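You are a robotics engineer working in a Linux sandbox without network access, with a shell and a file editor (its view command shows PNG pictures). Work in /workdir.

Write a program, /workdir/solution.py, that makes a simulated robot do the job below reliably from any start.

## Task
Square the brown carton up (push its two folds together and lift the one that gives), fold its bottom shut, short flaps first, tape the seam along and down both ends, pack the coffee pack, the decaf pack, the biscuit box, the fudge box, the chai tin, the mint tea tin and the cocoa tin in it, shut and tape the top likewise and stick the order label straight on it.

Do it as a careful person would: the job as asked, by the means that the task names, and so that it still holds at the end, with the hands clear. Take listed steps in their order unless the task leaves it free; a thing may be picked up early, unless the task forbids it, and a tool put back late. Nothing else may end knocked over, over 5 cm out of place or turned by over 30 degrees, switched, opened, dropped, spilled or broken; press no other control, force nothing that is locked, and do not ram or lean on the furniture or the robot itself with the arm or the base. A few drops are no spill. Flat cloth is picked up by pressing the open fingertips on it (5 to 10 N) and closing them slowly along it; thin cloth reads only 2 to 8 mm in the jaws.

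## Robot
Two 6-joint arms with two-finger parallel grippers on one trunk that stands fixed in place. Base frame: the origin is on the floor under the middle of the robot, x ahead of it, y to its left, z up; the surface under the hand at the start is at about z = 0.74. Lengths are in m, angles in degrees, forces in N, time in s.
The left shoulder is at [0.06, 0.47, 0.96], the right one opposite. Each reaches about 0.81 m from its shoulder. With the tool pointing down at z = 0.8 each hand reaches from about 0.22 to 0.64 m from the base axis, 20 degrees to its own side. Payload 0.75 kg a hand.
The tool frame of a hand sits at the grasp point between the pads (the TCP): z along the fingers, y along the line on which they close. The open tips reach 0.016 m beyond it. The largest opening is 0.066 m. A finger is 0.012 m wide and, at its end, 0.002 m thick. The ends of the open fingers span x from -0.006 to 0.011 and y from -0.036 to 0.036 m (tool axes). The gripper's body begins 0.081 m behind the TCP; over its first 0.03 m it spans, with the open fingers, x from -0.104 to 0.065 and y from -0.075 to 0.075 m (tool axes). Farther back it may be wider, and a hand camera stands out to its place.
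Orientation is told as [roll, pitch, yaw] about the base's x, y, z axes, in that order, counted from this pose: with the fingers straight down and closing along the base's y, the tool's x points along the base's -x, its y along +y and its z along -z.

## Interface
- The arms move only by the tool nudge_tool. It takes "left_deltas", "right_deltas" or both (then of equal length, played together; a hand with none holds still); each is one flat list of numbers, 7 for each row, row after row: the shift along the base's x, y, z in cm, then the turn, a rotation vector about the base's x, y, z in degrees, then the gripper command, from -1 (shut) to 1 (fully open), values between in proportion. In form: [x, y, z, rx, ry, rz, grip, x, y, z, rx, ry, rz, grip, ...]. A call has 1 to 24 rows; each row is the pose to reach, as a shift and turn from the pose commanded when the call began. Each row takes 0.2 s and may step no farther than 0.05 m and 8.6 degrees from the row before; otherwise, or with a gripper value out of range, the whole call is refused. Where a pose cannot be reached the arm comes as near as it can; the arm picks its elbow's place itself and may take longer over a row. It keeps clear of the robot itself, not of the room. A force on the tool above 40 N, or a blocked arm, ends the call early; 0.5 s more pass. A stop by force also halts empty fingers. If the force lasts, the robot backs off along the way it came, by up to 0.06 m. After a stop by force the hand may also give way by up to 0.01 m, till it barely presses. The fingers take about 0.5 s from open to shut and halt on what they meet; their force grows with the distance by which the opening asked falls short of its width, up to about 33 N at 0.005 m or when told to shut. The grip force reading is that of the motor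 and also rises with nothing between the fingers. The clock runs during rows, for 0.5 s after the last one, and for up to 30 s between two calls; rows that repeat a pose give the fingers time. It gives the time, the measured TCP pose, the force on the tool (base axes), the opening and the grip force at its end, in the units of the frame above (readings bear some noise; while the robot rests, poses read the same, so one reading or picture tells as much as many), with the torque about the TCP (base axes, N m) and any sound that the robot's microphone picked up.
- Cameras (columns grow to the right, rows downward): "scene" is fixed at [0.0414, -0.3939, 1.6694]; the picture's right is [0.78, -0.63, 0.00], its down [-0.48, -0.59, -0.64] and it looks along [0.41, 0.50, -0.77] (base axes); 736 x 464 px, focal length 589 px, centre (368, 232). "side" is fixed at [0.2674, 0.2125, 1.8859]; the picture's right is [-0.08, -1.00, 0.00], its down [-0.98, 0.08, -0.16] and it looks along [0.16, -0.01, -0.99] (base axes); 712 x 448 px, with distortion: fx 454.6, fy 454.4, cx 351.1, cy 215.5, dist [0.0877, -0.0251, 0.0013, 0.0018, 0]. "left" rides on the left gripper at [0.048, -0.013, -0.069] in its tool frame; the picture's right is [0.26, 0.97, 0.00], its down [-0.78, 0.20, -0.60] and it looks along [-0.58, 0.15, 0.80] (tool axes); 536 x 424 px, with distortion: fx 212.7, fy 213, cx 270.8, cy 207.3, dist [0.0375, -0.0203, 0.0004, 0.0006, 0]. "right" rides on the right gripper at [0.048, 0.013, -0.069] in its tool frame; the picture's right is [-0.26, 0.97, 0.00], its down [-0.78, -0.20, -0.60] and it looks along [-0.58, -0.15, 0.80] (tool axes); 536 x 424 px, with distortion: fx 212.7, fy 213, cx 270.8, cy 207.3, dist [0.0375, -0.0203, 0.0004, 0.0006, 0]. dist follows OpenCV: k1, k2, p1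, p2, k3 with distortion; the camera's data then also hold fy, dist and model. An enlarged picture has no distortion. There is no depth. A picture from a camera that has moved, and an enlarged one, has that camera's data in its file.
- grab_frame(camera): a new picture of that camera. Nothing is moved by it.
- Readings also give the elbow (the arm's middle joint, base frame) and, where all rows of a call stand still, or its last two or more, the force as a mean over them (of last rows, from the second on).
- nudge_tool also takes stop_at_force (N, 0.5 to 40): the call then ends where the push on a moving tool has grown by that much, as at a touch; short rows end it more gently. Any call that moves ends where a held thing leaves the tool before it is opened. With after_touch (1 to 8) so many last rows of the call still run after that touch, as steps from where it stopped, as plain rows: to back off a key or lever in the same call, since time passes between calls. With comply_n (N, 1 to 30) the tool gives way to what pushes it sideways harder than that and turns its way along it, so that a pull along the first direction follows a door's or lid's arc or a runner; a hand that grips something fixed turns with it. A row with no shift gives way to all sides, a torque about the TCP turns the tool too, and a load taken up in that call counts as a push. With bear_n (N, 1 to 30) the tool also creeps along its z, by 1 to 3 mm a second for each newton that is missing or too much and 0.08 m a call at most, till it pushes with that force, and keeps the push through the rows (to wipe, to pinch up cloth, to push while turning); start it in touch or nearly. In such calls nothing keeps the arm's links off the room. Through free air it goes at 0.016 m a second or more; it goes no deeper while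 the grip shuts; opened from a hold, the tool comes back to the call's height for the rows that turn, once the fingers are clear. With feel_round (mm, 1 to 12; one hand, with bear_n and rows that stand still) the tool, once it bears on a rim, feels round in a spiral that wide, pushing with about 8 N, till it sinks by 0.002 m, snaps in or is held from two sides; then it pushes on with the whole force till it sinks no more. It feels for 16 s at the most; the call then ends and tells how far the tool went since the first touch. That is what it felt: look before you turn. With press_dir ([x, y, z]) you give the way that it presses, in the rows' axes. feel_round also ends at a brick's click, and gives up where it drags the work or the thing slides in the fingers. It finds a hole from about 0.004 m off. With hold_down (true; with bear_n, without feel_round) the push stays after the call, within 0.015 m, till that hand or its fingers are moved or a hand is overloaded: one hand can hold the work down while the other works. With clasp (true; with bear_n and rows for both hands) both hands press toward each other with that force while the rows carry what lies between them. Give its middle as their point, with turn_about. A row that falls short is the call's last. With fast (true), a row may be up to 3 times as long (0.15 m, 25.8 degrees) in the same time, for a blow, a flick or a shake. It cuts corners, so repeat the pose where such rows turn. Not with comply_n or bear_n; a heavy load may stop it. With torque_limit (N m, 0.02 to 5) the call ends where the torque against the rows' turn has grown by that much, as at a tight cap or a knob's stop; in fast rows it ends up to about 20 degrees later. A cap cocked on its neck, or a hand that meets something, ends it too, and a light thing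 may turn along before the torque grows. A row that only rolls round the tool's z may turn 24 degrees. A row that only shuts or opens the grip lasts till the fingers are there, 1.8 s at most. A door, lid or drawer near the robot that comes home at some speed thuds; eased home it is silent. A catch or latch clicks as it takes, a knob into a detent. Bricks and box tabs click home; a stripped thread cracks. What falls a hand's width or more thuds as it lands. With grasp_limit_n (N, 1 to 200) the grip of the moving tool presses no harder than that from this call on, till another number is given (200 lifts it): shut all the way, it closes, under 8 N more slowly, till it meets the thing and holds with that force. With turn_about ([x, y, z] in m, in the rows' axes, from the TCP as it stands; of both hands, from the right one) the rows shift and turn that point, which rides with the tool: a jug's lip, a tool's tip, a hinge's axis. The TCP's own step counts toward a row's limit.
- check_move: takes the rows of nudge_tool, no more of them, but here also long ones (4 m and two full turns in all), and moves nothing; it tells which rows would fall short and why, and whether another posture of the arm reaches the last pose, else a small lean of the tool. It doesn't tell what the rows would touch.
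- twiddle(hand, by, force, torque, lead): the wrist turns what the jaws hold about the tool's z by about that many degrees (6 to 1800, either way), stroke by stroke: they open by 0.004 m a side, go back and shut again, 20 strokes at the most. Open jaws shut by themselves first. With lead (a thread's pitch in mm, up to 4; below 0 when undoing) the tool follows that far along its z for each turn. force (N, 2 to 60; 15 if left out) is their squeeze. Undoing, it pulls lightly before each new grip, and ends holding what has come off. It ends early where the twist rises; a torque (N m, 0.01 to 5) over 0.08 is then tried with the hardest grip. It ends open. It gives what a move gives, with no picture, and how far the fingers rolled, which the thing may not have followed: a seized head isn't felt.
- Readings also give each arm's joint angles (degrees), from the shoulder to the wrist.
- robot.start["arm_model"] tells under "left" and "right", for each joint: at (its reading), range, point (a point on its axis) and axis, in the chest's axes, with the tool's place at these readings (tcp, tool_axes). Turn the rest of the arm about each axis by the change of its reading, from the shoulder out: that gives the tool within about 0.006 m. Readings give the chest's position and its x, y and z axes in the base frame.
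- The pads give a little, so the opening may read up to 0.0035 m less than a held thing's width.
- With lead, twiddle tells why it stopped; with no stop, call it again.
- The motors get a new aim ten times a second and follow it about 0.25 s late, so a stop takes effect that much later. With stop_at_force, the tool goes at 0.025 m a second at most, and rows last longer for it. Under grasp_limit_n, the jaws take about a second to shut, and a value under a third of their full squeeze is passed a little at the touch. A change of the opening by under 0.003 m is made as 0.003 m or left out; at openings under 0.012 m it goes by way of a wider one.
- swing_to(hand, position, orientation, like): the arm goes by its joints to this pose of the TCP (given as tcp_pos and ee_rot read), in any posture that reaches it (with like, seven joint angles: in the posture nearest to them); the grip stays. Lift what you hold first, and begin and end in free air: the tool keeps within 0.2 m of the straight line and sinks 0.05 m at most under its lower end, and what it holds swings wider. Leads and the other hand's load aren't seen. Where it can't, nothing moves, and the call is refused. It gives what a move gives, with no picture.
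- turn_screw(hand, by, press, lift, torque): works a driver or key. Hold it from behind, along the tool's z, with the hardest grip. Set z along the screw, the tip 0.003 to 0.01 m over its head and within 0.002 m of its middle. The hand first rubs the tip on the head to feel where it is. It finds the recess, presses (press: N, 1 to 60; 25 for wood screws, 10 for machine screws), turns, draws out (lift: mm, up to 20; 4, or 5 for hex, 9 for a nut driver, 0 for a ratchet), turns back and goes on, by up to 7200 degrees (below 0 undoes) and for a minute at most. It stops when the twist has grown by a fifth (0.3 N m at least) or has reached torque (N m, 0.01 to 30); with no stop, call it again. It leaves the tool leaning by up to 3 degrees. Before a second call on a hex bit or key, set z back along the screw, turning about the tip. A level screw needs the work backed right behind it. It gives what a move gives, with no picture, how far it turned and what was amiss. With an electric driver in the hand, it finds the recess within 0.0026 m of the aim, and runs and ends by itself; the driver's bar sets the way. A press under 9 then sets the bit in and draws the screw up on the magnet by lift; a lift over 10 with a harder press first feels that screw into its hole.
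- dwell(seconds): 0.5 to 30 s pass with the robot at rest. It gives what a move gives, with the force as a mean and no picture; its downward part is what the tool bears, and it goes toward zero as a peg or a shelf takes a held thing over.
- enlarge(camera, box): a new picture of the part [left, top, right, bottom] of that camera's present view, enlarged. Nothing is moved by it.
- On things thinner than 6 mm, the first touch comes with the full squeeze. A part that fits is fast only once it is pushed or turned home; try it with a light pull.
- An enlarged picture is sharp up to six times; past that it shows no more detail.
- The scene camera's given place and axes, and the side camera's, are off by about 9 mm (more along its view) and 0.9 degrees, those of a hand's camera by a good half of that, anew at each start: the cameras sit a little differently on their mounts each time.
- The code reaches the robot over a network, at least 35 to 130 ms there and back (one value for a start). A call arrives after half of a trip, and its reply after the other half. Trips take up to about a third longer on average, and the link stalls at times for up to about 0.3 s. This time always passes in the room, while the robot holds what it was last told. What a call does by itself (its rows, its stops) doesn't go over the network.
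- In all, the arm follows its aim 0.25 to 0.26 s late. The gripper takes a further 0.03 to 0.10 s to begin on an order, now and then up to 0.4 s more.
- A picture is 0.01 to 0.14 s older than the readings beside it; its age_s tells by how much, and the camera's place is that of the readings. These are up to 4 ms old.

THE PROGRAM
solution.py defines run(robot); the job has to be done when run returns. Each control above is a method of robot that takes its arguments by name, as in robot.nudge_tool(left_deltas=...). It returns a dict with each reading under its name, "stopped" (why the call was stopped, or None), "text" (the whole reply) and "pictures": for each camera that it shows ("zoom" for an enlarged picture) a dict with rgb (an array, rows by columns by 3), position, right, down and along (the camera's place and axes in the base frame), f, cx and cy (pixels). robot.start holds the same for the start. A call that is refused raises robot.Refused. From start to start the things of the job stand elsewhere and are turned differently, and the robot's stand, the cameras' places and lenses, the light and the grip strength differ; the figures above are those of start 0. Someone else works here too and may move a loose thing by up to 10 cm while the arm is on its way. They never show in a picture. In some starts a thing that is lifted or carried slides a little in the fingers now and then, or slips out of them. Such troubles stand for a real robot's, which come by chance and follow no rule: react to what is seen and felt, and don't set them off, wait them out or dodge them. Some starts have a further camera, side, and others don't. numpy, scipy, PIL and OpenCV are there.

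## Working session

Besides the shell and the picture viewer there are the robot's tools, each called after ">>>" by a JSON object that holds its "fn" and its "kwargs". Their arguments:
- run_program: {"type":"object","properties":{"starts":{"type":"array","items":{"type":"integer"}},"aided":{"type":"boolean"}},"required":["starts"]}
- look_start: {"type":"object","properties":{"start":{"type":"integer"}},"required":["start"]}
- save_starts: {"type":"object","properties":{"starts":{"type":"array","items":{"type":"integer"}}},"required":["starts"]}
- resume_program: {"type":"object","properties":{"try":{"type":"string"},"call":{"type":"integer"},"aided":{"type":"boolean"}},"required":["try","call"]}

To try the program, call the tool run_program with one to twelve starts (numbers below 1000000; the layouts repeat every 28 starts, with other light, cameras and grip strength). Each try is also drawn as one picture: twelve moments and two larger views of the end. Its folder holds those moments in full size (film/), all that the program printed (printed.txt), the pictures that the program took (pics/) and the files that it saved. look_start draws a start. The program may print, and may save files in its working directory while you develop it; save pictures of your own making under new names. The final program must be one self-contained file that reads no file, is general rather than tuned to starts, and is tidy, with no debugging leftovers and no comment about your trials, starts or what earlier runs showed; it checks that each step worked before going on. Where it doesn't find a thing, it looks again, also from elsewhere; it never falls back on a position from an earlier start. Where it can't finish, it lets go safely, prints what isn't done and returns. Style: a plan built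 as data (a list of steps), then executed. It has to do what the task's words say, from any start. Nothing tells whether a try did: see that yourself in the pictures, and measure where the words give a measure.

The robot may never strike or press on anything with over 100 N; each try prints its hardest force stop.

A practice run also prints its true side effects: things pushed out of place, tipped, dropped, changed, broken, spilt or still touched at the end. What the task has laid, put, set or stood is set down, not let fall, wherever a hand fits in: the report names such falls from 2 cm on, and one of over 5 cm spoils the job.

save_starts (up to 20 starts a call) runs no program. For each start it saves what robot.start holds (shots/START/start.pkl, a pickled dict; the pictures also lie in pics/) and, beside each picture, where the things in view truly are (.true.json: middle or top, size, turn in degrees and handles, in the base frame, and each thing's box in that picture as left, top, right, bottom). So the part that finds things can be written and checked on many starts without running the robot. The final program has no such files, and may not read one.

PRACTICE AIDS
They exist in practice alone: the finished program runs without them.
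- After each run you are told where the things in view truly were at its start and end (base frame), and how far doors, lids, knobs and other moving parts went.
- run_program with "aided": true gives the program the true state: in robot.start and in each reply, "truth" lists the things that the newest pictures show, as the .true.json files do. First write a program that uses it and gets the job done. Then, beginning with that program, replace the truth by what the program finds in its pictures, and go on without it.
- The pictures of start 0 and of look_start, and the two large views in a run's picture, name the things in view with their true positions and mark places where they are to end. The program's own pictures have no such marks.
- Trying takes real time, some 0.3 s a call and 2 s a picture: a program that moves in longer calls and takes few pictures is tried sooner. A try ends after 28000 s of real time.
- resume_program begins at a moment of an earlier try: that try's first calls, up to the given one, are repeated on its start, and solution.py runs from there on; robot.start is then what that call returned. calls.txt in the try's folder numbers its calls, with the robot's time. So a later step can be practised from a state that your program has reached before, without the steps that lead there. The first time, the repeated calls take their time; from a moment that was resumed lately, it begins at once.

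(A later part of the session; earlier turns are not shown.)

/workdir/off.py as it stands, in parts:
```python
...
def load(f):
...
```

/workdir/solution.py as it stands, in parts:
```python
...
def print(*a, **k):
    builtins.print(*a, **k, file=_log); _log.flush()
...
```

```bash
cd /workdir; cat src/dev.py src/opts.py logs.sh show.sh off.py u5.py; cat old/src/exp_label.py
```

```text
# ================================================================ DEV
import time, pickle, builtins, os, glob, traceback
from PIL import Image
np.set_printoptions(precision=4, suppress=True, linewidth=200)
_log = open('log.txt', 'w')
def print(*a, **k):
    builtins.print(*a, **k, file=_log); _log.flush()
def ints(v): return '(' + ','.join(str(int(round(float(x)))) for x in v) + ')'
class Quit(Exception): pass
D = dict(truth={}, n=0, job=None, verbose=False)
def now(): return D['job'].rig.reply.get('time', -1)
def st(tag='', who='lr'):
    s = '   %s t=%.1f' % (tag, now())
    for a in D['job'].arms:
        if a.name[0] in who: s += ' | %s p%s e%s r%.1f F%s o%.1f' % (a.name[0], ints(1000*a.pose.p), ints(1000*(a.pose.p - a.aim.p)), a.pose.gap(a.aim)[1], ints(a.force), 1000*a.opening)
    print(s)
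class Spy:
    def __init__(self, robot): self.robot, self.start, self.Refused = robot, robot.start, robot.Refused
    def __getattr__(self, k): return getattr(self.robot, k)
    def grab_frame(self, camera):
        r = self.robot.grab_frame(camera=camera); D['truth'] = {t['name']: t for t in r.get('truth') or []}; D.setdefault('all', {}).update(D['truth']); D['shot'] = r
        return r
def snap(cam='scene', name=None, at=None, size=0.45):
    robot = D['job'].rig.robot; r = robot.grab_frame(cam); p = r['pictures'][cam]
    if at is not None:
        v = View(p); c = v.project(at)[0]; h = size / 2 * v.K[0, 0] / norm(v.pose.p - at); H, W = v.rgb.shape[:2]
        p = robot.enlarge(camera=cam, box=[int(b) for b in (max(0, c[0] - h * 1.5), max(0, c[1] - h), min(W, c[0] + h * 1.5), min(H, c[1] + h))])['pictures']['zoom']
    Image.fromarray(p['rgb']).save('%s.png' % (name or 's%04d' % now()))
def true_box(T=None):
    from scipy.optimize import least_squares
    T={k.replace('brown carton ',''):t for k,t in (T or D['truth']).items() if 'pivot' in t}
    if len(T)<2: return None
    phi=[t['now'] if k!='back wall' else 180-t['now'] for k,t in T.items() if 'wall' in k]
    def model(phi):
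        c,s=math.cos(math.radians(phi)),math.sin(math.radians(phi)); u=vec(-c,s,0); n=vec(s,c,0); m={}
        for e,sg in (('bottom',-1),('top',1)):
            m['front %s flap'%e]=(-0.085*u+vec(0,-0.00175,0.051*sg),-sg*X); m['back %s flap'%e]=(0.085*u+vec(0,0.00175,0.051*sg),sg*X)
            m['right %s flap'%e]=(-0.12*X-0.00175*n+0.047*sg*Z,sg*u); m['left %s flap'%e]=(0.12*X+0.00175*n+0.047*sg*Z,-sg*u)
        m['right wall']=(-0.12*X-0.085*u,-Z); m['back wall']=(-0.12*X+0.085*u,-Z); m['left wall']=(0.12*X+0.085*u,-Z)
        return m
    def res(x):
        P=Pose(x[:3],from_turn(x[3:6])); m=model(x[6])
        return np.concatenate([np.r_[P@m[k][0]-t['pivot'],0.05*(P.R@m[k][1]-t['axis'])] for k,t in T.items()]+[[(x[6]-p)*0.01 for p in phi],[(x[6]-90)*1e-5]])
    best=None
    for r in ([70,70,70],[0,0,0],[170,0,0],[0,170,0],[0,0,170],[120,120,0]):
        b=least_squares(res,np.r_[0.45,0,0.85,r,90]); best=b if best is None or b.cost<best.cost else best
        if best.cost<1e-5: break
    x=best.x
    return Pose(x[:3],from_turn(x[3:6])),x[6],{k.replace(' bottom flap','B').replace(' top flap','T'):round(t['now']) for k,t in T.items() if 'flap' in k}
def box_line(T=None):
    c=D['job'].carton; b=true_box(T); s='est %s y%.0f sh%.0f U%s'%(ints(1000*c.pose.p),c.state[2],c.state[3],ints(c.state[8:]))
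    if b:
        B,phi,fl=b; hd=lambda P: math.degrees(math.atan2(P.R[1,0],P.R[0,0]))
        s+=' | err%s %.1f up%s phi%.0f '%(ints(1000*(c.pose.p-B.p)),wrap(hd(c.pose)-hd(B),180),ints(10*B.R[:,2]),phi)+' '.join(sorted('%s%s=%d'%(k[0],k[-1],v) for k,v in fl.items() if abs(v)>2))
    return s
def thing_line(t):
    tr=next((v for k,v in D.get('all',{}).items() if k.endswith(t.name)),None)
    if t.pose is None: return t.name[:4]+' none'
    return '%s%s'%(t.name[:4],ints([*(1000*(t.state[:2]-tr['centre'][:2])),wrap(t.state[2]-tr['yaw'],t.period)])+('T%d'%tr['tilt'] if tr.get('tilt',0)>3 else '') if tr else '?')
def keep(views, tag):
    D['n'] += 1
    job=D['job']
    pickle.dump(dict(views=[dict(jpg=cv2.imencode('.png',v.rgb)[1],pose=(v.pose.p,v.pose.R),K=v.K,dist=v.dist,arm=v.arm.name,grey=v.arm.grey,clear=np.packbits(v.clear),tool=(v.arm.pose.p,v.arm.pose.R)) for v in views],
        carton=(job.carton.state,job.carton.lying),things={t.name:t.state for t in job.things},truth=D.get('all'),fresh=D['truth']),open('v%04d_%s.pkl'%(now(),tag),'wb'))
def wrapm(cls, name, after=None, before=None):
    if not hasattr(cls,name): return
    f=getattr(cls,name)
    def g(self,*a,**k):
        if before: before(self,*a,**k)
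        r=f(self,*a,**k)
        if after: after(self,r,*a,**k)
        return r
    g.__name__=name; setattr(cls,name,g)
_refine,_match=refine,match
def refine(views,thing,*a,**k):
    r=_refine(views,thing,*a,**k); D['q']=r; D['views']=views; return r
def match(views,thing,*a,**k):
    before=thing.state; r=_match(views,thing,*a,**k); D['m']=r; D['views']=views; D['moved']=thing.state-before; return r
_look=Rig.look
def _look2(self,arm):
    v=_look(self,arm); D.setdefault('recent',[]).append(D['truth']); return v
Rig.look=_look2
def merged(n):
    T={}
    for t in D['recent'][-n:]: T.update(t)
    return T
wrapm(Eyes,'watch',lambda j,r,*a:(print('   watch t=%.0f m%.2f q%.2f n%d'%(now(),D['m'],D['q'],len(r)),box_line(merged(len(a) or 2))),keep(r,'watch')))
def _conf(j,r,t,views):
    if t is j.carton:
        if not r or D['verbose']: print('   confirm',r,'m%.2f'%D['m'],ints(D['moved'][:3]*vec(1000,1000,1)),box_line(merged(len(views))))
    else: print('   confirm',r,'q%.2f'%D['q'],thing_line(t))
    keep(views,'confirm')
wrapm(Eyes,'confirm',_conf)
wrapm(Eyes,'pick_out',lambda j,r,t,v,a:(print('   pick_out',r,'q%.2f'%D.get('q',0),thing_line(t)),len(v)<5 and keep(v,'pick')))
wrapm(Eyes,'survey',lambda j,r:print('   ',*[thing_line(t) for t in j.things],box_line(D['all'])))
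def gun_line(job):
    t=D['truth'].get('red tape gun'); h=job.held; h.arrange(h.state); P=h.pose@Pose((0,0,0.029))
    return 'gun %s %s '%(ints(1000*h.state[:3]),np.round(h.state[3:],1))+(t and 'err %s yaw %.1f tilt %.1f'%(ints(1000*job.carton.top.R.T@(P.p-t['centre'])),wrap(math.degrees(math.atan2(P.R[1,0],P.R[0,0]))-t['yaw']),math.degrees(math.acos(P.R[2,2]))-t['tilt']) or '')
wrapm(Taper,'tape',lambda j,r,*a:D.update(taping=0),lambda j,*a:D.update(taping=1))
def _cg(j,r):
    q=_refine(D['views'],j.held,(0.01,0.001,0.005,1.5,8,2)); print('   check t=%.0f q%.2f'%(now(),q),gun_line(j)); keep(D['views'],'gun')
wrapm(Taper,'check_gun',_cg)
def roller_line(j):
    R,T=j.right,j.carton.top; P=T.inv()@R.pose@j.held.in_hand
    return 'roller %s tilt %.1f skew %.1f pitch %.0f F%s load %.1f o%.1f left %s'%(ints(1000*(P@GUN_ROLLER)),math.degrees(P.R[2,2]),math.degrees(P.R[0,2]),math.degrees(math.asin(-P.R[2,0])),ints(T.R.T@R.felt()),norm(R.load),1000*R.opening,ints(1000*(j.left.pose.p-j.left.aim.p)))
_take = Rig.take
def _take2(self, reply):
    extra = [l for l in reply['text'].split('\n') if not l.startswith(('time:', 'left_', 'right_', 'chest')) and 'joints allow' not in l and 'stops so far' not in l and l!='heard: rip']
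    if extra: print('  >> t=%.1f' % reply.get('time', -1), ' / '.join(extra)[:170])
    _take(self, reply)
    if D['verbose']>1: st()
    if D['verbose'] and D.get('taping'): print('     t=%.1f'%now(),roller_line(D['job']),'rip' if 'rip' in reply['text'] else '')
Rig.take = _take2
def flat(v):
    return ('Pose',v.p,v.R) if isinstance(v,Pose) else v
def unflat(v):
    return Pose(v[1],v[2]) if isinstance(v,tuple) and len(v)==3 and isinstance(v[0],str) and v[0]=='Pose' else v
def plain(o): return {k:flat(v) for k,v in vars(o).items() if isinstance(v,(Pose,np.ndarray,int,float,bool,str,type(None),np.floating,np.bool_))}
def save(job,where):
    d=dict(where=where,job=plain(job),arms=[plain(a) for a in job.arms],things=[plain(t) for t in job.things],carton=plain(job.carton),truth=D.get('all'),held=job.held.state if getattr(job,'held',None) else None)
    pickle.dump(d,open('/workdir/states/%s_%07.1f.pkl'%(os.getpid(),now()),'wb'))
def restore(job):
    t=job.rig.robot.start['time']; best=None
    if t<1: return (0,0)
    for f in sorted(glob.glob('/workdir/states/*.pkl'),key=os.path.getmtime):
        dt=t-float(f.split('_')[-1][:-4])
        if -25<dt<25:
            d=pickle.load(open(f,'rb')); e=sum(np.abs(s['joints']-a.joints).sum() for s,a in zip(d['arms'],job.arms))+0.02*abs(dt)
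            if best is None or e<=best[0]+0.01: best=(e,d)
    print('resume',best and (round(best[0],2),best[1]['where']))
    d=best[1]; D['all']=d['truth'] or {}
    for o,s in zip([job,job.carton,*job.arms,*job.things],[d['job'],d['carton'],*d['arms'],*d['things']]): vars(o).update({k:unflat(v) for k,v in s.items()})
    job.carton.arrange(job.carton.state)
    for a in job.arms: a.read(job.rig.reply)
    if d.get('held') is not None: job.held=HeldGun(job.gun,job.right); job.held.arrange(d['held'])
    return d['where']
def run(robot):
    job=D['job']=Job(Spy(robot)); first=restore(job); t0=time.time(); fails=0
    def logged(i,j,step):
        def f(job,*a):
            if D.get('skip',0)>j: return
            D['skip']=0
            if STOP and (i,j)>=STOP: save(job,(i,j)); print('STEP %d.%d stop t=%.1f'%(i,j,now())); snap('scene','end',job.carton.pose.p); raise Quit()
            save(job,(i,j)); print('STEP %d.%d %s %s t=%.1f'%(i,j,step.__name__,a[0] if a else '',now()))
            try: step(job,*a)
            except Failed as e:
                st('FAILED'); snap('scene',None,job.carton.pose.p if job.carton.pose else vec(0.4,0,0.8),0.6); job.carton.pose and print('   ',box_line())
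                if 'views' in D: keep(D['views'],'fail')
                D['fails']=D.get('fails',0)+1
                if D['fails']>MOST_FAILS: print('quit:',e); raise Quit()
                raise
        return f
    try:
        D['skip']=first[1]
        if 'experiment' in globals(): return experiment(job)
        for i,(name,steps) in enumerate(PLAN):
            if i>=first[0] and not do_stage(job,name,[(logged(i,j,getattr(Job,s[0].__name__)),*s[1:]) for j,s in enumerate(steps)]): print('NOT DONE',name); break
        else:
            print('ALL DONE t=%.0f real %.0f'%(now(),time.time()-t0)); save(job,(len(PLAN),0)); snap('scene','end',job.carton.pose.p)
    except Quit: pass
    except Exception: print(traceback.format_exc())
STOP=None; MOST_FAILS=0; D["verbose"]=1
def experiment(job):
    rig,R=job.rig,job.right
    for z,tilt,speed in ((0.86,40,0.08),(0.86,40,0.2),(1.1,20,0.1)):
        def at(span):
            axes=tool_axes(lean(tilt,-20),heading(70)); dz=z-axes[2,2]*HAND-R.shoulder[2]
            return Pose(R.shoulder+heading(-20)*math.sqrt(span**2-dz**2)+dz*Z+axes[:,2]*HAND,axes)
        rig.travel({R:[at(0.54)]})
        for span in (0.57,0.585,0.595,0.602):
            try:
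                rig.move(R,at(span),speed=speed); a=ints(R.force),ints(1000*(R.pose.p-R.aim.p)); rig.move(R,at(span-0.006),speed=speed); b=ints(R.force); rig.move(R,at(0.54),speed=speed); print(z,speed,span,a,b,ints(R.force))
            except Failed as e: print(z,speed,span,'FAILED',e); rig.move(R,at(0.54),speed=0.03)
#!/bin/bash
# logs.sh n [grep-v pattern]: logs of the last n runs, with call numbers for the steps
cd /workdir; for R in $(ls -d runs/* | sort -t/ -k2 -n | tail -${1:-1}); do echo "== $R"; python3 - $R "${2:-^$}" <<'PY'
import sys,re
R=sys.argv[1]
try: calls=[(int(l.split()[0]),float(l.split()[1])) for l in open(R+'/calls.txt') if l[0].isdigit()]
except Exception: calls=[]
for l in open(R+'/log.txt'):
    l=l.rstrip()
    if re.search(sys.argv[2],l): continue
    m=re.match(r'(STEP|ALL).* t=([\d.]+)',l)
    if m and calls: l+=' call %d'%min(calls,key=lambda c:abs(c[1]-float(m[2])))[0]
    print(l[:260])
PY
done
#!/bin/bash
# show.sh globs cols scale lines : log of the last run and a montage
set -f
cd /workdir; set +f; R=$(ls -d runs/* | sort -t/ -k2 -n | tail -1); echo $R
[ "${4:-60}" != 0 ] && cat $R/log.txt | cut -c1-330 | tail -${4:-60}
set -f; G=($1); set +f; F=""; for g in "${G[@]}"; do F="$F $(ls $R/$g.png 2>/dev/null)"; done
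[ -n "$1" ] && python3 mont.py v/a.png ${2:-3} ${3:-0.7} 1.3 $F
echo "last call: $(tail -1 $R/calls.txt | cut -c1-60)"
import sys,pickle,json,glob,os,types,time
exec(''.join(open(f'/workdir/src/{n}.py').read()+'\n' for n in 'core see calib rig job fold tape pack label plan'.split() if os.path.exists(f'/workdir/src/{n}.py')))
from PIL import Image
np.set_printoptions(precision=4, suppress=True, linewidth=200)
def ints(v): return '(' + ','.join(str(int(round(float(x)))) for x in v) + ')'
start=pickle.load(open('/workdir/shots/0/start.pkl','rb'))
job=Job(types.SimpleNamespace(start=start)); L,R=job.arms; rig=job.rig; carton=job.carton
def load(f):
    d=pickle.load(open(f,'rb')); V=[]
    for s in d['views']:
        v=View.__new__(View); v.rgb=cv2.imdecode(s['jpg'],1); v.pose=Pose(*s['pose']); v.K,v.dist=s['K'],s['dist']; v.size=np.array(v.rgb.shape[1::-1]); v.masks={}
        v.clear=np.unpackbits(s['clear'])[:v.size.prod()].reshape(v.size[::-1])>0; v.balance(s['grey']); v.arm=L if s['arm']=='left' else R; v.hand=Pose(*s['tool']); V.append(v)
    carton.lying=d['carton'][1]
    if d['carton'][0] is not None: carton.arrange(d['carton'][0])
    for t in job.things:
        if d['things'][t.name] is not None and len(d['things'][t.name])==3: t.arrange(d['things'][t.name])
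    return V,d
def draw(v,*things,gain=1.3):
    im=np.clip(v.rgb*float(gain),0,255).astype(np.uint8)
    for t in things:
        for p in t.pieces:
            for _,E in p.parts:
                for a,b,*_ in E:
                    P=p.pose@np.linspace(a,b,6)
                    if ((v.pose.inv()@P)[:,2]>0.01).all(): cv2.polylines(im,[np.int32((v.project(P)-0.5)*16)],False,(0,255,255),1,cv2.LINE_AA,4)
    return im
def sheet(ims,cols=3,scale=1.0):
    ims=list(ims); ims+=[ims[0]*0]*(-len(ims)%cols)
    Image.fromarray(cv2.resize(np.vstack([np.hstack(ims[i:i+cols]) for i in range(0,len(ims),cols)]),None,fx=scale,fy=scale,interpolation=cv2.INTER_AREA)).save('/workdir/v/a.png')
from off import *
LAY=pickle.load(open('lay.pkl','rb'))
def setup(s):
    D=LAY[s]
    for t in job.things:
        tr=next((v for k,v in D.items() if k.endswith(t.name)),None)
        if tr: t.arrange([*tr['centre'][:2],tr['yaw']+(90 if t is job.label else 0)])
    c=D['brown carton']; F=Pose(c['centre'],rot(Z,c['yaw']+90)); g=F@vec(0.01,-0.44,0); job.gun.arrange([g[0],g[1],10+c['yaw']+90])
    carton.lying=False; carton.arrange(np.r_[SPOT,-55,90,[90]*4,[0]*4]); return c
def park():
    for arm in job.arms:
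        target=carton.pose.p+0.02*Z; P=rig.vantage(arm,target,[vec(target[0]-0.04,target[1]+0.3*arm.side,1.14)]); arm.joints=arm.postures(P)[0][0]; arm.pose=arm.aim=P
if __name__=='__main__':
  setup(0); park(); print(L.pose.p,R.pose.p)
  for s in range(14):
    setup(s); out=[]; t0=time.time(); done=[]
    for item in job.goods.values():
        bl=job.obstacles(item,*done); p=job.plan_packing(item,carton.top,bl); done.append(item)
        if p: out.append(p[0].name[0]); continue
        best=lambda b: max(job.picks(item,ANYHOW,b),key=lambda p:p[0],default=None)
        f=best(bl); g=f or best(ROOM+carton.bulk()); h=g or best(ROOM)
        out.append('%s%s:%s'%(item.name[:4],ints(1000*item.state[:2]),('F%s%.0f'%(f[1].name[0],f[0]) if f else 'blocked' if g else 'early%s%.0f'%(h[1].name[0],h[0]) if h else 'NONE')))
    print(s,*out,'gap %.0f'%(1000*min(i.gap(SPOT) for i in job.goods.values())),'%.1fs'%(time.time()-t0))
def label_grip(tilt,skew,g,depth=0.016):
    """tool pose in the label's frame: x from its free end inward"""
    Rm=rot(Y,tilt)@rot(Z,skew)@tool_axes(X,Z*g)
    return Pose(vec(-0.057+depth,0,0)-Rm@vec(0.0025,0,0.016),Rm)
```

View /workdir/start0/pics/000_scene.png

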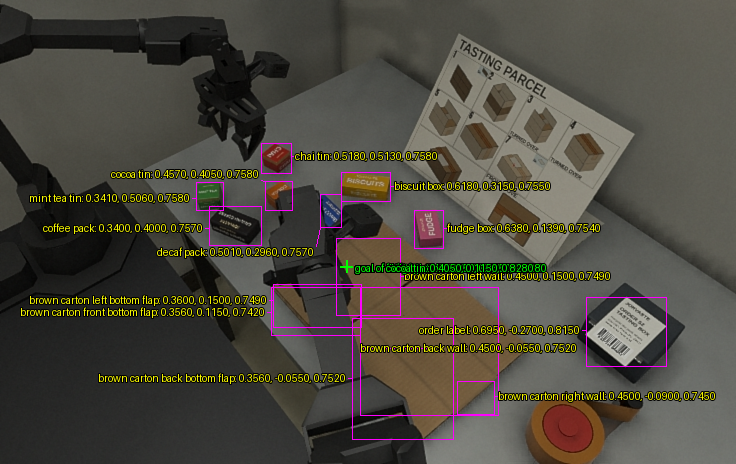

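```bash
cd /workdir; ls runs | sort -n | tail -8; ls runs/116_start6 | head -40; cat runs/116_start6/log.txt | cut -c1-220 | tail -60; nproc; ls old/src
```

```text
112_start4
113_start0
113_start6
113_start8
114_start0
115_start0
116_start6
117_start6
a0.png
a1.png
b1.png
b2.png
b3.png
calls.txt
film
film.png
log.txt
pics
printed.txt
solution.py
v0187_confirm.pkl
v0193_gun.pkl
v0206_gun.pkl
v0214_gun.pkl
v0238_gun.pkl
v0265_gun.pkl
v0272_confirm.pkl
v0275_watch.pkl
v0298_ends.pkl
resume (np.float64(0.1), (5, 0))
   confirm True q0.89 tape(-6,1,1)
   check t=194 q0.79 gun (0,0,3) [0.3 9.3 0.6] err (-7,-2,2) yaw 1.2 tilt 0.1
     t=199.3 roller (247,-12,246) tilt -2.2 skew -56.9 pitch 19 F(0,0,-1) load 0.0 o21.8 left (1,5,0) 
     t=204.6 roller (170,6,-6) tilt -0.9 skew 1.5 pitch 72 F(-3,-4,-3) load 0.0 o21.8 left (1,5,0) 
     t=206.0 roller (155,0,-66) tilt 0.3 skew 0.1 pitch 77 F(3,5,-1) load 0.0 o21.8 left (1,5,0) 
   check t=206 q0.81 gun (1,-1,5) [0.3 9.2 0.4] err (-10,-5,0) yaw 0.1 tilt -0.4
     t=207.3 roller (157,0,-55) tilt 0.2 skew 0.4 pitch 76 F(-1,-1,2) load 0.0 o21.8 left (1,5,0) 
     t=208.5 roller (132,3,-54) tilt 0.0 skew 1.0 pitch 76 F(9,3,8) load 7.0 o21.8 left (-1,5,1) 
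     t=209.4 roller (132,3,-54) tilt -0.1 skew 0.8 pitch 76 F(8,4,3) load 6.2 o21.8 left (-1,5,1) 
     t=210.8 roller (130,2,-33) tilt 0.5 skew 1.3 pitch 73 F(3,-1,5) load 5.9 o21.8 left (-2,5,1) rip
     t=211.8 roller (126,6,-13) tilt 0.5 skew 2.7 pitch 70 F(4,-1,4) load 7.6 o22.1 left (-2,5,1) 
     t=213.1 roller (138,2,-2) tilt -0.0 skew 0.0 pitch 69 F(-2,-3,5) load 0.0 o21.8 left (-1,5,0) 
     t=214.7 roller (111,2,27) tilt 0.1 skew 0.0 pitch 60 F(3,6,1) load 0.0 o21.8 left (-1,5,0) 
   check t=215 q0.82 gun (2,-1,5) [0.7 9.2 0.9] err (-10,-5,0) yaw 0.2 tilt -0.0
     t=216.0 roller (115,0,22) tilt -0.0 skew -0.1 pitch 60 F(3,7,0) load 0.0 o21.8 left (-1,5,0) 
     t=217.4 roller (108,-4,13) tilt 0.4 skew 0.4 pitch 59 F(3,6,7) load 11.0 o21.8 left (-1,5,0) rip
     t=218.3 roller (108,-4,13) tilt 0.4 skew 0.4 pitch 59 F(2,4,9) load 12.0 o21.8 left (-1,5,0) 
     t=219.5 roller (87,-7,12) tilt 1.2 skew 0.8 pitch 56 F(1,4,10) load 12.1 o21.8 left (-1,5,0) rip
     t=221.0 roller (61,-7,12) tilt 1.1 skew 0.6 pitch 54 F(1,3,8) load 11.6 o21.8 left (-1,5,0) rip
     t=222.3 roller (41,-7,12) tilt 1.4 skew 0.6 pitch 51 F(0,3,10) load 12.3 o21.8 left (-1,5,0) rip
     t=225.5 roller (41,-8,12) tilt 1.4 skew 0.5 pitch 51 F(1,2,9) load 12.3 o21.8 left (-2,0,-1) 
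     t=227.4 roller (40,-8,12) tilt 1.4 skew 0.5 pitch 51 F(0,1,8) load 11.8 o21.8 left (0,-2,4) 
     t=228.9 roller (9,-8,12) tilt 1.2 skew 0.1 pitch 48 F(0,2,8) load 12.2 o21.8 left (0,-1,4) rip
     t=230.3 roller (-19,-9,12) tilt 1.8 skew 0.7 pitch 44 F(1,1,9) load 12.8 o21.8 left (-1,-1,4) rip
     t=231.8 roller (-52,-8,11) tilt 1.6 skew 0.5 pitch 41 F(1,-1,7) load 12.8 o21.8 left (-1,-1,4) rip
     t=233.3 roller (-81,-11,9) tilt 2.5 skew 0.5 pitch 38 F(3,-3,6) load 13.7 o21.8 left (-1,-1,4) rip
     t=234.5 roller (-105,-13,7) tilt 3.1 skew 0.6 pitch 35 F(2,-2,7) load 15.2 o22.1 left (-1,-1,4) rip
     t=236.3 roller (-116,-3,27) tilt -0.7 skew -0.2 pitch 33 F(2,-4,-1) load 0.0 o21.8 left (-1,-1,4) 
     t=238.2 roller (-148,-2,-3) tilt -0.4 skew 0.3 pitch 29 F(0,2,2) load 0.0 o21.8 left (-1,-2,4) 
   check t=238 q0.71 gun (2,-2,5) [0.7 9.5 0.7] err (-9,-5,0) yaw 0.5 tilt 0.6
     t=239.5 roller (-146,-1,-11) tilt -0.3 skew 0.1 pitch 29 F(2,-2,-1) load 0.0 o21.8 left (-1,-2,4) 
     t=240.7 roller (-132,0,-13) tilt -0.5 skew -0.7 pitch 29 F(-8,5,3) load 7.0 o21.8 left (-4,-4,4) rip
     t=241.6 roller (-131,1,-16) tilt -0.7 skew -0.8 pitch 30 F(-7,2,4) load 6.4 o21.8 left (-4,-4,4) rip
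     t=242.6 roller (-131,1,-29) tilt -0.9 skew -0.9 pitch 30 F(-4,2,2) load 6.2 o21.8 left (-4,-4,4) 
     t=243.7 roller (-130,-1,-51) tilt -0.8 skew -1.1 pitch 30 F(-7,2,4) load 7.5 o21.9 left (-5,-4,4) rip
     t=244.9 roller (-129,-1,-58) tilt -0.3 skew -1.5 pitch 38 F(-5,4,1) load 4.0 o22.1 left (-5,-3,4) 
  >> t=246.2 heard: snap
     t=246.2 roller (-128,-2,-58) tilt -0.0 skew -1.3 pitch 46 F(-5,4,3) load 4.0 o22.1 left (-5,-3,4) 
     t=247.3 roller (-168,-1,-59) tilt 0.3 skew -0.1 pitch 50 F(0,-2,0) load 0.0 o22.1 left (-3,-1,4) 
     t=249.1 roller (-165,1,36) tilt 0.3 skew -0.6 pitch 50 F(2,-4,-2) load 0.0 o22.1 left (-3,-1,4) 
     t=251.5 roller (-166,1,37) tilt 0.2 skew -0.6 pitch 50 F(2,-4,-2) load 0.0 o22.1 left (4,0,-5) 
   check t=266 q0.76 gun (1,-1,2) [ 0.1  9.8 -0. ] err (-8,-2,2) yaw 0.8 tilt -0.0
   confirm True q0.91 tape(-6,1,1)
   watch t=276 m0.98 q0.84 n2 est (397,-55,877) y-18 sh91 U(86,88,90,90) | err(-10,-2,1) -0.6 up(0,0,-10) phi88 bB=90 fB=90 lB=93 rB=92
1.0
1 right (521,-186,971)
1 left None
-1 right (219,-37,1015)
-1 left (247,49,1009)
STEP 298.1
est (397,-55,877) y-18 sh91 U(86,88,90,90) | err(-10,-2,1) -0.6 up(0,0,-10) phi88 bB=90 fB=90 lB=93 rB=92
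2
calib.py
core.py
dev.py
exp.py
exp_clasp.py
exp_close.py
exp_f.py
exp_fold.py
exp_gun1.py
exp_label.py
exp_old.py
exp_pack.py
exp_square.py
exp_stand.py
exp_steps.py
exp_straddle.py
exp_tape.py
exp_tape2.py
exp_tmp.py
rig.py
see.py
```

```bash
cd /workdir; cat old/src/exp_pack.py; echo -----; cat old/src/exp.py | head -80; echo ----; cat runs/112_start4/log.txt | tail -30 | cut -c1-200
```

```text
FLOOR,RIM=-0.0965,0.086
SLOTS={"coffee pack":(-0.055,0.058),"decaf pack":(0.055,0.058),"biscuit box":(-0.045,-0.058),"fudge box":(0.06,-0.058),"chai tin":(0.06,-0.003),"mint tea tin":(0,-0.003),"cocoa tin":(-0.06,-0.003)}
def grasps(size,loose=False):
    """(cost, tool pose in the item's frame)"""
    spare=(size[0]-size[1])/2
    for yaw in range(0,360,180 if spare else 90):
        for u in ((0,-0.8*spare,0.8*spare) if spare else (0,)):
            for tilt in (0,-12,12,-24,24,-35,35,-45,45):
                for skew,side in (((0,0),(14,0),(-14,0),(14,12),(-14,12),(14,-12),(-14,-12),(0,12),(0,-12)) if loose else ((0,0),)):
                    g=finger(vec(u,0,0.012),lean(tilt,0),Y,0)
                    g=g.turned(X,side,vec(u,0,0.016)).turned(Z,skew,vec(u,0,0))
                    yield abs(u)/0.02+(tilt/30)**2+abs(skew)/5+abs(side)/4,Pose(R=rot(Z,yaw))@g
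def hand_fit(T,pose):
    p=(T.inv()@pose)@HAND_HULL; p=p[p[:,2]<RIM+0.012]
    return (vec(0.12,0.085)-np.abs(p[:,:2])).min(initial=0.1)
def way_in(arm,T,slot,size,g):
    """poses from above the box down to the slot, and the least room"""
    best=None; s=np.sign(round(slot[1]*30))
    for yaw in range(0,360,180):
        gg=Pose(R=rot(Z,yaw))@g
        if abs(gg.R[1,1])<0.9: gg=Pose(R=rot(Z,90))@gg
        for tilt in ((20,24,28) if s else (0,)):
            for dx in (0,-0.008,0.008):
                S=Pose(vec(slot[0]+dx,slot[1],FLOOR+0.003)).turned(X,s*tilt,vec(0,slot[1]-s*size[1]/2,FLOOR+0.003))
                low=T@S@gg; mid=low.shifted(0.1*Z)
                room=hand_fit(T,low); slack=min(arm.slack(low),arm.slack(mid))
                score=min(room,0.012)/0.003+min(slack,6)/2-abs(dx)/0.02-tilt/30
                if room>0.005 and slack>1 and (best is None or score>best[0]):
                    radial=unit((mid.p-arm.shoulder)*vec(1,1,0))
                    for t in (0,10,20,30):
                        top=mid.shifted(0.115*Z).turned(np.cross(radial,Z),t)
                        if arm.slack(top)>1: best=(score,[top,mid,low],room,slack); break
    return best
def plan_pack(rig,T,name,P,size,arms):
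    options=[]
    for arm in arms:
        room=rig.clearance(arm,size[1]+0.012)
        for cost,g in grasps(size):
            at=P@g; slack=min(arm.slack(at),arm.slack(back(at,0.05).shifted(0.02*Z)))
            if slack<1: continue
            free=room(arm.postures(at)[0][0])
            if free<0.001: continue
            w=way_in(arm,T,SLOTS[name],size,g)
            if w: options.append((w[0]-cost+min(free,0.006)/0.002+min(slack,6)/2,arm,g,w,free,slack))
    return max(options,key=lambda o:o[0],default=None)
def plan_fetch(rig,P,size,arms):
    options=[]
    for arm in arms:
        room=rig.clearance(arm,0.066)
        for cost,g in sorted(grasps(size,True),key=lambda c:c[0]):
            at=P@g
            if min(arm.slack(at),arm.slack(back(at,0.05).shifted(0.02*Z)))>0.5 and room(arm.postures(at)[0][0])>0.001: options.append((cost,arm,g)); break
    return min(options,key=lambda o:o[0],default=None)
def move_box(rig,B,E,lift=0.02,load=0):
    T=topframe(B,hd(E)); path=[T.toward(E,t).shifted(lift*Z) for t in np.linspace(0,1,4)]
    opts=[(a,Pose(R=rot(Z,q))@Pose(vec(u,0.08675 if q%180==0 else 0.12175,0.066),tool_axes(lean(t,0),Y*g))) for a in rig.arms for q in (0,90,180,270) for g in (1,-1) for t in (0,-20,20) for u in (0,)]
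    R,g=max(opts,key=lambda o: min(10,*[o[0].slack(P@o[1]) for P in path+[T.shifted(0.06*Z),E.shifted(0.06*Z)]])+5*o[1].R[2,2]**2-40*abs(o[1].p[0]))
    print('move box',R.name,g.p,g.R[:,2])
    rig.travel(R,(T@g).shifted(0.06*Z),(T@g).shifted(0.045*Z),grip=0.3); rig.settle(R)
    rig.move(R,T@g,speed=0.08); rig.push(R,R.aim,grip=-1,hold=3,grasp_limit_n=200); st(rig,'pinched',R.name[0])
    rig.push(R,*[P@g for P in path+[E]],speed=0.1,spin=40); st(rig,'turned',R.name[0])
    rig.push(R,R.aim,grip=0.3,hold=2); rig.move(R,R.aim.shifted(0.06*Z)); B=boxframe(rig,R.name); rig.box=(B.shifted(0.043*Z),(0.25,0.18,0.19)); park(rig,R)
    return B
def park(rig,a): rig.travel(a,Pose(vec(0.3,a.side*0.38-0.08,1.0),DOWN))
def item(rig,name):
    t=truth(rig).get(name) or ITEMS[name]; ITEMS[name]=t
    return Pose(vec(*t['centre'][:2],TABLE),rot(Z,t['yaw'])),t['size']
ITEMS={}
def opening(w): return float(np.clip(w/0.033-1,-1,1))
def pick(rig,arm,at,size,g):
    rig.travel(arm,back(at,0.05).shifted(0.02*Z),back(at,0.03).shifted(0.005*Z),grip=opening(size[1]+0.016)); rig.settle(arm)
    rig.move(arm,at,speed=0.08); f=arm.force; rig.push(arm,at,grip=-1,hold=4,grasp_limit_n=12); st(rig,'gripped',arm.name[0])
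    arm.carry(np.array([[*(g.inv()@vec(u*(size[0]-size[1])/2,0,size[2]/2)),0.03] for u in (-1,0,1)]),0.8,g.inv()@vec(0,0,size[2]/2))
    rig.move(arm,back(at,0.05).shifted(0.02*Z),speed=0.1); st(rig,'lifted',arm.name[0])
def pack(rig,name,T):
    P,size=item(rig,name); rig.known.pop(name,None)
    o=plan_pack(rig,T,name,P,size,rig.arms)
    if not o: print(name,'NO PLAN'); return
    _,arm,g,(_,way,room,slack),free,_=o; print(name,arm.name,'g',ints(1000*g.p),ints(100*g.R[:,2]),'room %.0f free %.0f slack %.0f'%(1000*room,1000*free,slack))
    pick(rig,arm,P@g,size,g)
    rig.travel(arm,way[0]); rig.move(arm,way[1].shifted(0.015*Z),speed=0.12); rig.settle(arm); st(rig,'mid',arm.name[0])
    rig.push(arm,way[2],speed=0.08); st(rig,'low',arm.name[0]); snap(rig,'side','a%d'%list(SLOTS).index(name),[230,90,430,230]) if False else None
    rig.push(arm,way[2],grip=opening(size[1]+0.008),hold=2); arm.carry()
    rig.push(arm,way[1],way[0],speed=0.12)
    B=boxframe(rig,arm.name); t=truth(rig).get(name); Image.fromarray(rig.shot['pictures'][arm.name]['rgb']).save('a%d.png'%list(SLOTS).index(name))
    if t: print('     at',ints(1000*(topframe(B,hd(T)).inv()@vec(*t['centre']))),'yaw %d tilt %d'%(wrap(t['yaw']-hd(T),90),t['tilt']))
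    return topframe(B,hd(T))
def known(rig,names):
    t=json.load(open('/workdir/shots/4/pics/000_scene.true.json')); t=t['things'] if isinstance(t,dict) else t
    for k in SLOTS:
        rig.known.pop(k,None)
        if k in names: ITEMS[k]=next(x for x in t if x['name']==k); rig.known[k]=(Pose(ITEMS[k]['centre'],rot(Z,ITEMS[k]['yaw'])),ITEMS[k]['size'])
def fetch(rig,name,to):
    P,size=item(rig,name); rig.known.pop(name,None); f=plan_fetch(rig,P,size,rig.arms); print('fetch',name,f and (f[0],f[1].name))
    cost,arm,g=f; pick(rig,arm,P@g,size,g)
    g0=g
    rig.travel(arm,(to@g0).shifted(0.05*Z)); rig.settle(arm); rig.push(arm,to@g0); rig.push(arm,arm.aim,grip=1,hold=2); arm.carry(); rig.move(arm,back(arm.aim,0.06).shifted(0.03*Z)); rig.look(arm.name); print(truth(rig).get(name))
-----
START=4
def experiment(robot):
    rig,L,R=begin(robot); known(rig,[])
    B=boxframe(rig,'scene'); rig.box=(B,(0.25,0.18,0.11)); T=topframe(B,0).shifted(0.002*Z); h=hd(T)
    E=T@Pose(vec(0,-0.043,0)); G=Pose(*KEEP['G']); rig.known.pop('order label',None)
    def info(tag,name,at=None):
        st(rig,tag); zoom(rig,'scene',name,E.p+0.02*Z,0.2); t=truth(rig).get('order label'); print('    ',t and (ints(1000*(T.inv()@vec(*t['centre']))),t['yaw']-h,t.get('tilt')))
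    at=lambda dx,dz: E@Pose(vec(dx,0,dz))@G
    press=lambda x,z,y=0: finger(E@vec(x,y,z),lean(52,h-80),-heading(h),0)
    jp(L,[press(0.03,0.05),press(0.03,0)]); print(rig.clearance(L,0)(L.postures(press(0.03,0))[0][0]))
    rig.travel(L,press(0.03,0.05),press(0.03,0.015),grip=-1); rig.settle(L)
    rig.push(L,press(0.03,0),load=-8*Z); info('press','a0')
    rig.push(R,R.aim,grip=-0.7,hold=2); info('open','a1')
    rig.push(R,at(-0.012,0.02)); info('out','a2')
    rig.push(R,at(-0.03,0.022)); info('out','a3')
    rig.move(R,at(-0.06,0.05)); info('away','a4')
    rig.move(L,press(0.03,0.03)); info('away','a5')
    rig.travel(R,at(-0.1,0.12))
    rig.move(L,press(0.0,0.015));rig.push(L,press(0.0,0),load=-8*Z); info('press','a6')
    rig.push(L,press(-0.045,0),load=-8*Z); info('press','a7')
    rig.move(L,press(-0.045,0.05)); info('away','a8')
----
    B(395,-49,792) hd-21.8 up(0,0,100) phi89.1 res0.3 backT=90 frontT=90 leftT=90 rightT=90
  jp left (48,50,57,52,52,98) (48,54,59,56,48,91) min (48,50,57,52,48,91) max (48,54,59,56,52,98) slack 13
-0.005518304252148814
press t=1007.0 | l s(3,-5,13) p(407,-86,856) e(-3,0,3) r0.5 F(-2,2,10) o0.0 | r s(-3,8,8) p(331,-69,872) e(-1,1,-2) r0.4 F(0,-2,1) o0.0
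     ('(1,-40,12)', -89.21744877895406, 2)
open t=1008.7 | l s(3,-5,13) p(407,-86,856) e(-3,0,3) r0.3 F(-2,2,9) o0.0 | r s(-3,8,8) p(332,-69,872) e(-1,0,-2) r0.4 F(0,-1,1) o10.0
     ('(0,-40,10)', -89.21744877895406, 2)
out t=1010.1 | l s(3,-5,13) p(407,-86,856) e(-3,0,3) r0.3 F(-2,3,10) o0.0 | r s(-3,8,8) p(315,-62,875) e(-2,2,1) r0.3 F(-2,-7,1) o10.0
     ('(-2,-41,0)', -89.21744877895406, 2)
out t=1011.5 | l s(3,-5,13) p(407,-86,856) e(-3,0,3) r0.3 F(-2,2,10) o0.0 | r s(-3,8,8) p(298,-55,878) e(-3,2,1) r0.3 F(-2,-9,1) o10.0
     ('(-2,-41,0)', -89.21744877895406, 2)
away t=1012.8 | l s(3,-5,13) p(407,-86,856) e(-3,0,3) r0.3 F(-2,1,10) o0.0 | r s(-1,7,12) p(271,-44,900) e(-2,2,-5) r0.5 F(0,-1,-4) o10.0
     ('(-2,-41,0)', -89.21744877895406, 2)
away t=1014.4 | l s(4,-5,17) p(409,-86,879) e(-1,0,-4) r0.3 F(0,-2,-4) o0.0 | r s(-1,7,12) p(271,-44,900) e(-2,2,-4) r0.4 F(1,0,-4) o10.0
     ('(-2,-41,0)', -89.21744877895406, 0)
press t=1018.2 | l s(5,-3,14) p(380,-74,856) e(-3,2,3) r0.4 F(2,-1,7) o0.0 | r s(-2,3,10) p(237,-26,978) e(1,5,3) r0.2 F(1,0,-3) o10.0
     ('(-2,-41,0)', -89.21744877895406, 0)
press t=1020.2 | l s(5,-3,14) p(339,-56,855) e(-1,3,2) r0.3 F(4,-4,3) o0.0 | r s(-2,3,10) p(237,-26,978) e(1,5,4) r0.3 F(0,1,-4) o10.0
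     ('(-2,-41,0)', -89.21744877895406, 0)
away t=1021.8 | l s(5,-3,13) p(341,-59,905) e(0,0,2) r0.3 F(0,1,-4) o0.0 | r s(-2,3,10) p(236,-26,979) e(0,5,4) r0.3 F(1,1,-2) o10.0
     ('(-2,-41,0)', -89.21744877895406, 0)
```

```bash
cd /workdir; grep -n "label" runs/110_start*/solution.py runs/111_start*/solution.py runs/112_start*/solution.py | grep -v "def order_label" | cut -c1-260 | tail -40; python3 - <<'E'
import json
d=json.load(open('/workdir/shots/0/pics/000_scene.true.json')) if __import__('os').path.exists('/workdir/shots/0/pics/000_scene.true.json') else None
for t in (d if isinstance(d,list) else d.get('things',d)): print(json.dumps(t)[:330])
E
```

```text
runs/110_start4/solution.py:389:    return Thing("order label", [(WHITE, edges_of(block(size, foot)))], [(WHITE, size, foot)])
runs/110_start4/solution.py:1149:def label_grip(tilt,skew,g,depth=0.016):
runs/110_start4/solution.py:1150:    """tool pose in the label's frame: x from its free end inward"""
runs/110_start4/solution.py:1160:    rig.known['gun']=(Pose(vec(0.416,-0.526,0.769),rot(Z,9)),(0.307,0.125,0.058)); rig.known.pop('order label',None); rig.known.pop('red tape gun',None); print(rig.known.keys())
runs/110_start4/solution.py:1165:                G=label_grip(tilt,skew,g); s=[R.slack(P@G),R.slack((P@G).shifted(-0.04*X)),R.slack((P@G).shifted(0.05*Z-0.08*X)),R.slack(E@G)]
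runs/110_start4/solution.py:1170:        st(rig,tag,'r'); zoom(rig,'scene',name,R.pose.p+0.03*X,0.16); t=truth(rig).get('order label'); print('    ',t); 
runs/111_start4/solution.py:389:    return Thing("order label", [(WHITE, edges_of(block(size, foot)))], [(WHITE, size, foot)])
runs/111_start4/solution.py:1149:def label_grip(tilt,skew,g,depth=0.016):
runs/111_start4/solution.py:1150:    """tool pose in the label's frame: x from its free end inward"""
runs/111_start4/solution.py:1159:    E=T@Pose(vec(0,-0.043,0)); G=Pose(*KEEP['G']); rig.known.pop('order label',None)
runs/111_start4/solution.py:1161:        st(rig,tag); zoom(rig,'scene',name,E.p+0.02*Z,0.2); t=truth(rig).get('order label'); boxframe(rig); print('    ',t and (ints(1000*(T.inv()@vec(*t['centre']))),t['yaw']-h,t.get('tilt')))
runs/112_start4/solution.py:389:    return Thing("order label", [(WHITE, edges_of(block(size, foot)))], [(WHITE, size, foot)])
runs/112_start4/solution.py:1149:def label_grip(tilt,skew,g,depth=0.016):
runs/112_start4/solution.py:1150:    """tool pose in the label's frame: x from its free end inward"""
runs/112_start4/solution.py:1159:    E=T@Pose(vec(0,-0.043,0)); G=Pose(*KEEP['G']); rig.known.pop('order label',None)
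runs/112_start4/solution.py:1161:        st(rig,tag); zoom(rig,'scene',name,E.p+0.02*Z,0.2); t=truth(rig).get('order label'); print('    ',t and (ints(1000*(T.inv()@vec(*t['centre']))),t['yaw']-h,t.get('tilt')))
{"name": "brown carton", "centre": [0.45, 0.115, 0.742], "size": [0.24, 0.101, 0.004], "yaw": -90.0, "tilt": 0, "foot_top_z": [0.74, 0.743]}
{"name": "coffee pack", "centre": [0.34, 0.4, 0.757], "size": [0.095, 0.048, 0.034], "yaw": 113.0, "tilt": 0, "foot_top_z": [0.74, 0.774], "box": [209, 206, 261, 245]}
{"name": "brown carton inside", "top": [0.405, 0.115, 0.828], "size": [0.228, 0.158], "yaw": -90.0}
{"name": "decaf pack", "centre": [0.501, 0.296, 0.757], "size": [0.095, 0.048, 0.034], "yaw": -92.0, "tilt": 0, "foot_top_z": [0.74, 0.774], "box": [320, 194, 341, 227]}
{"name": "biscuit box", "centre": [0.618, 0.315, 0.755], "size": [0.1, 0.045, 0.03], "yaw": -50.0, "tilt": 0, "foot_top_z": [0.74, 0.77], "box": [341, 172, 390, 201]}
{"name": "fudge box", "centre": [0.638, 0.139, 0.754], "size": [0.075, 0.045, 0.028], "yaw": 56.0, "tilt": 0, "foot_top_z": [0.74, 0.768], "box": [414, 210, 443, 248]}
{"name": "chai tin", "centre": [0.518, 0.513, 0.758], "size": [0.048, 0.048, 0.036], "yaw": -165.0, "tilt": 0, "foot_top_z": [0.74, 0.776], "box": [261, 143, 291, 173]}
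{"name": "mint tea tin", "centre": [0.341, 0.506, 0.758], "size": [0.048, 0.048, 0.036], "yaw": -32.0, "tilt": 0, "foot_top_z": [0.74, 0.776], "box": [196, 182, 223, 210]}
{"name": "cocoa tin", "centre": [0.457, 0.405, 0.758], "size": [0.048, 0.048, 0.036], "yaw": -176.0, "tilt": 0, "foot_top_z": [0.74, 0.776], "box": [265, 181, 292, 210]}
{"name": "order label", "centre": [0.695, -0.27, 0.815], "size": [0.076, 0.114, 0.0], "yaw": -90.0, "tilt": 0, "foot_top_z": [0.814, 0.816], "box": [586, 297, 666, 366]}
{"name": "brown carton back bottom flap", "centre": [0.356, -0.055, 0.752], "handles": [[0.321, -0.094, 0.752]], "moves": "turns", "axis": [0.0, -1.0, 0.0], "pivot": [0.399, -0.055, 0.752], "now": 0.0, "shut_open": [90.0, 0.0], "box": [352, 318, 453, 439]}
{"name": "brown carton front bottom flap", "centre": [0.356, 0.115, 0.742], "handles": [[0.321, 0.154, 0.742]], "moves": "turns", "axis": [0.0, 1.0, 0.0], "pivot": [0.399, 0.115, 0.742], "now": 0.0, "shut_open": [90.0, 0.0], "box": [271, 287, 360, 335]}
{"name": "brown carton left bottom flap", "centre": [0.36, 0.15, 0.749], "handles": [[0.325, 0.123, 0.75]], "moves": "turns", "axis": [0.0, -1.0, 0.03], "pivot": [0.403, 0.15, 0.749], "now": 0.0, "shut_open": [90.0, 0.0], "box": [273, 284, 361, 327]}
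{"name": "brown carton back wall", "centre": [0.45, -0.055, 0.752], "moves": "turns", "axis": [-1.0, 0.0, 0.0], "pivot": [0.45, -0.175, 0.75], "now": 178.0, "shut_open": [90.0, 0.0], "box": [360, 287, 498, 415]}
{"name": "brown carton left wall", "centre": [0.45, 0.15, 0.749], "moves": "turns", "axis": [-1.0, 0.0, 0.0], "pivot": [0.45, 0.065, 0.75], "now": 2.0, "shut_open": [90.0, 0.0], "box": [336, 238, 400, 315]}
{"name": "brown carton right wall", "centre": [0.45, -0.09, 0.745], "moves": "turns", "axis": [-1.0, 0.0, 0.0], "pivot": [0.45, -0.005, 0.743], "now": 2.0, "shut_open": [90.0, 0.0], "box": [457, 381, 494, 414]}
```

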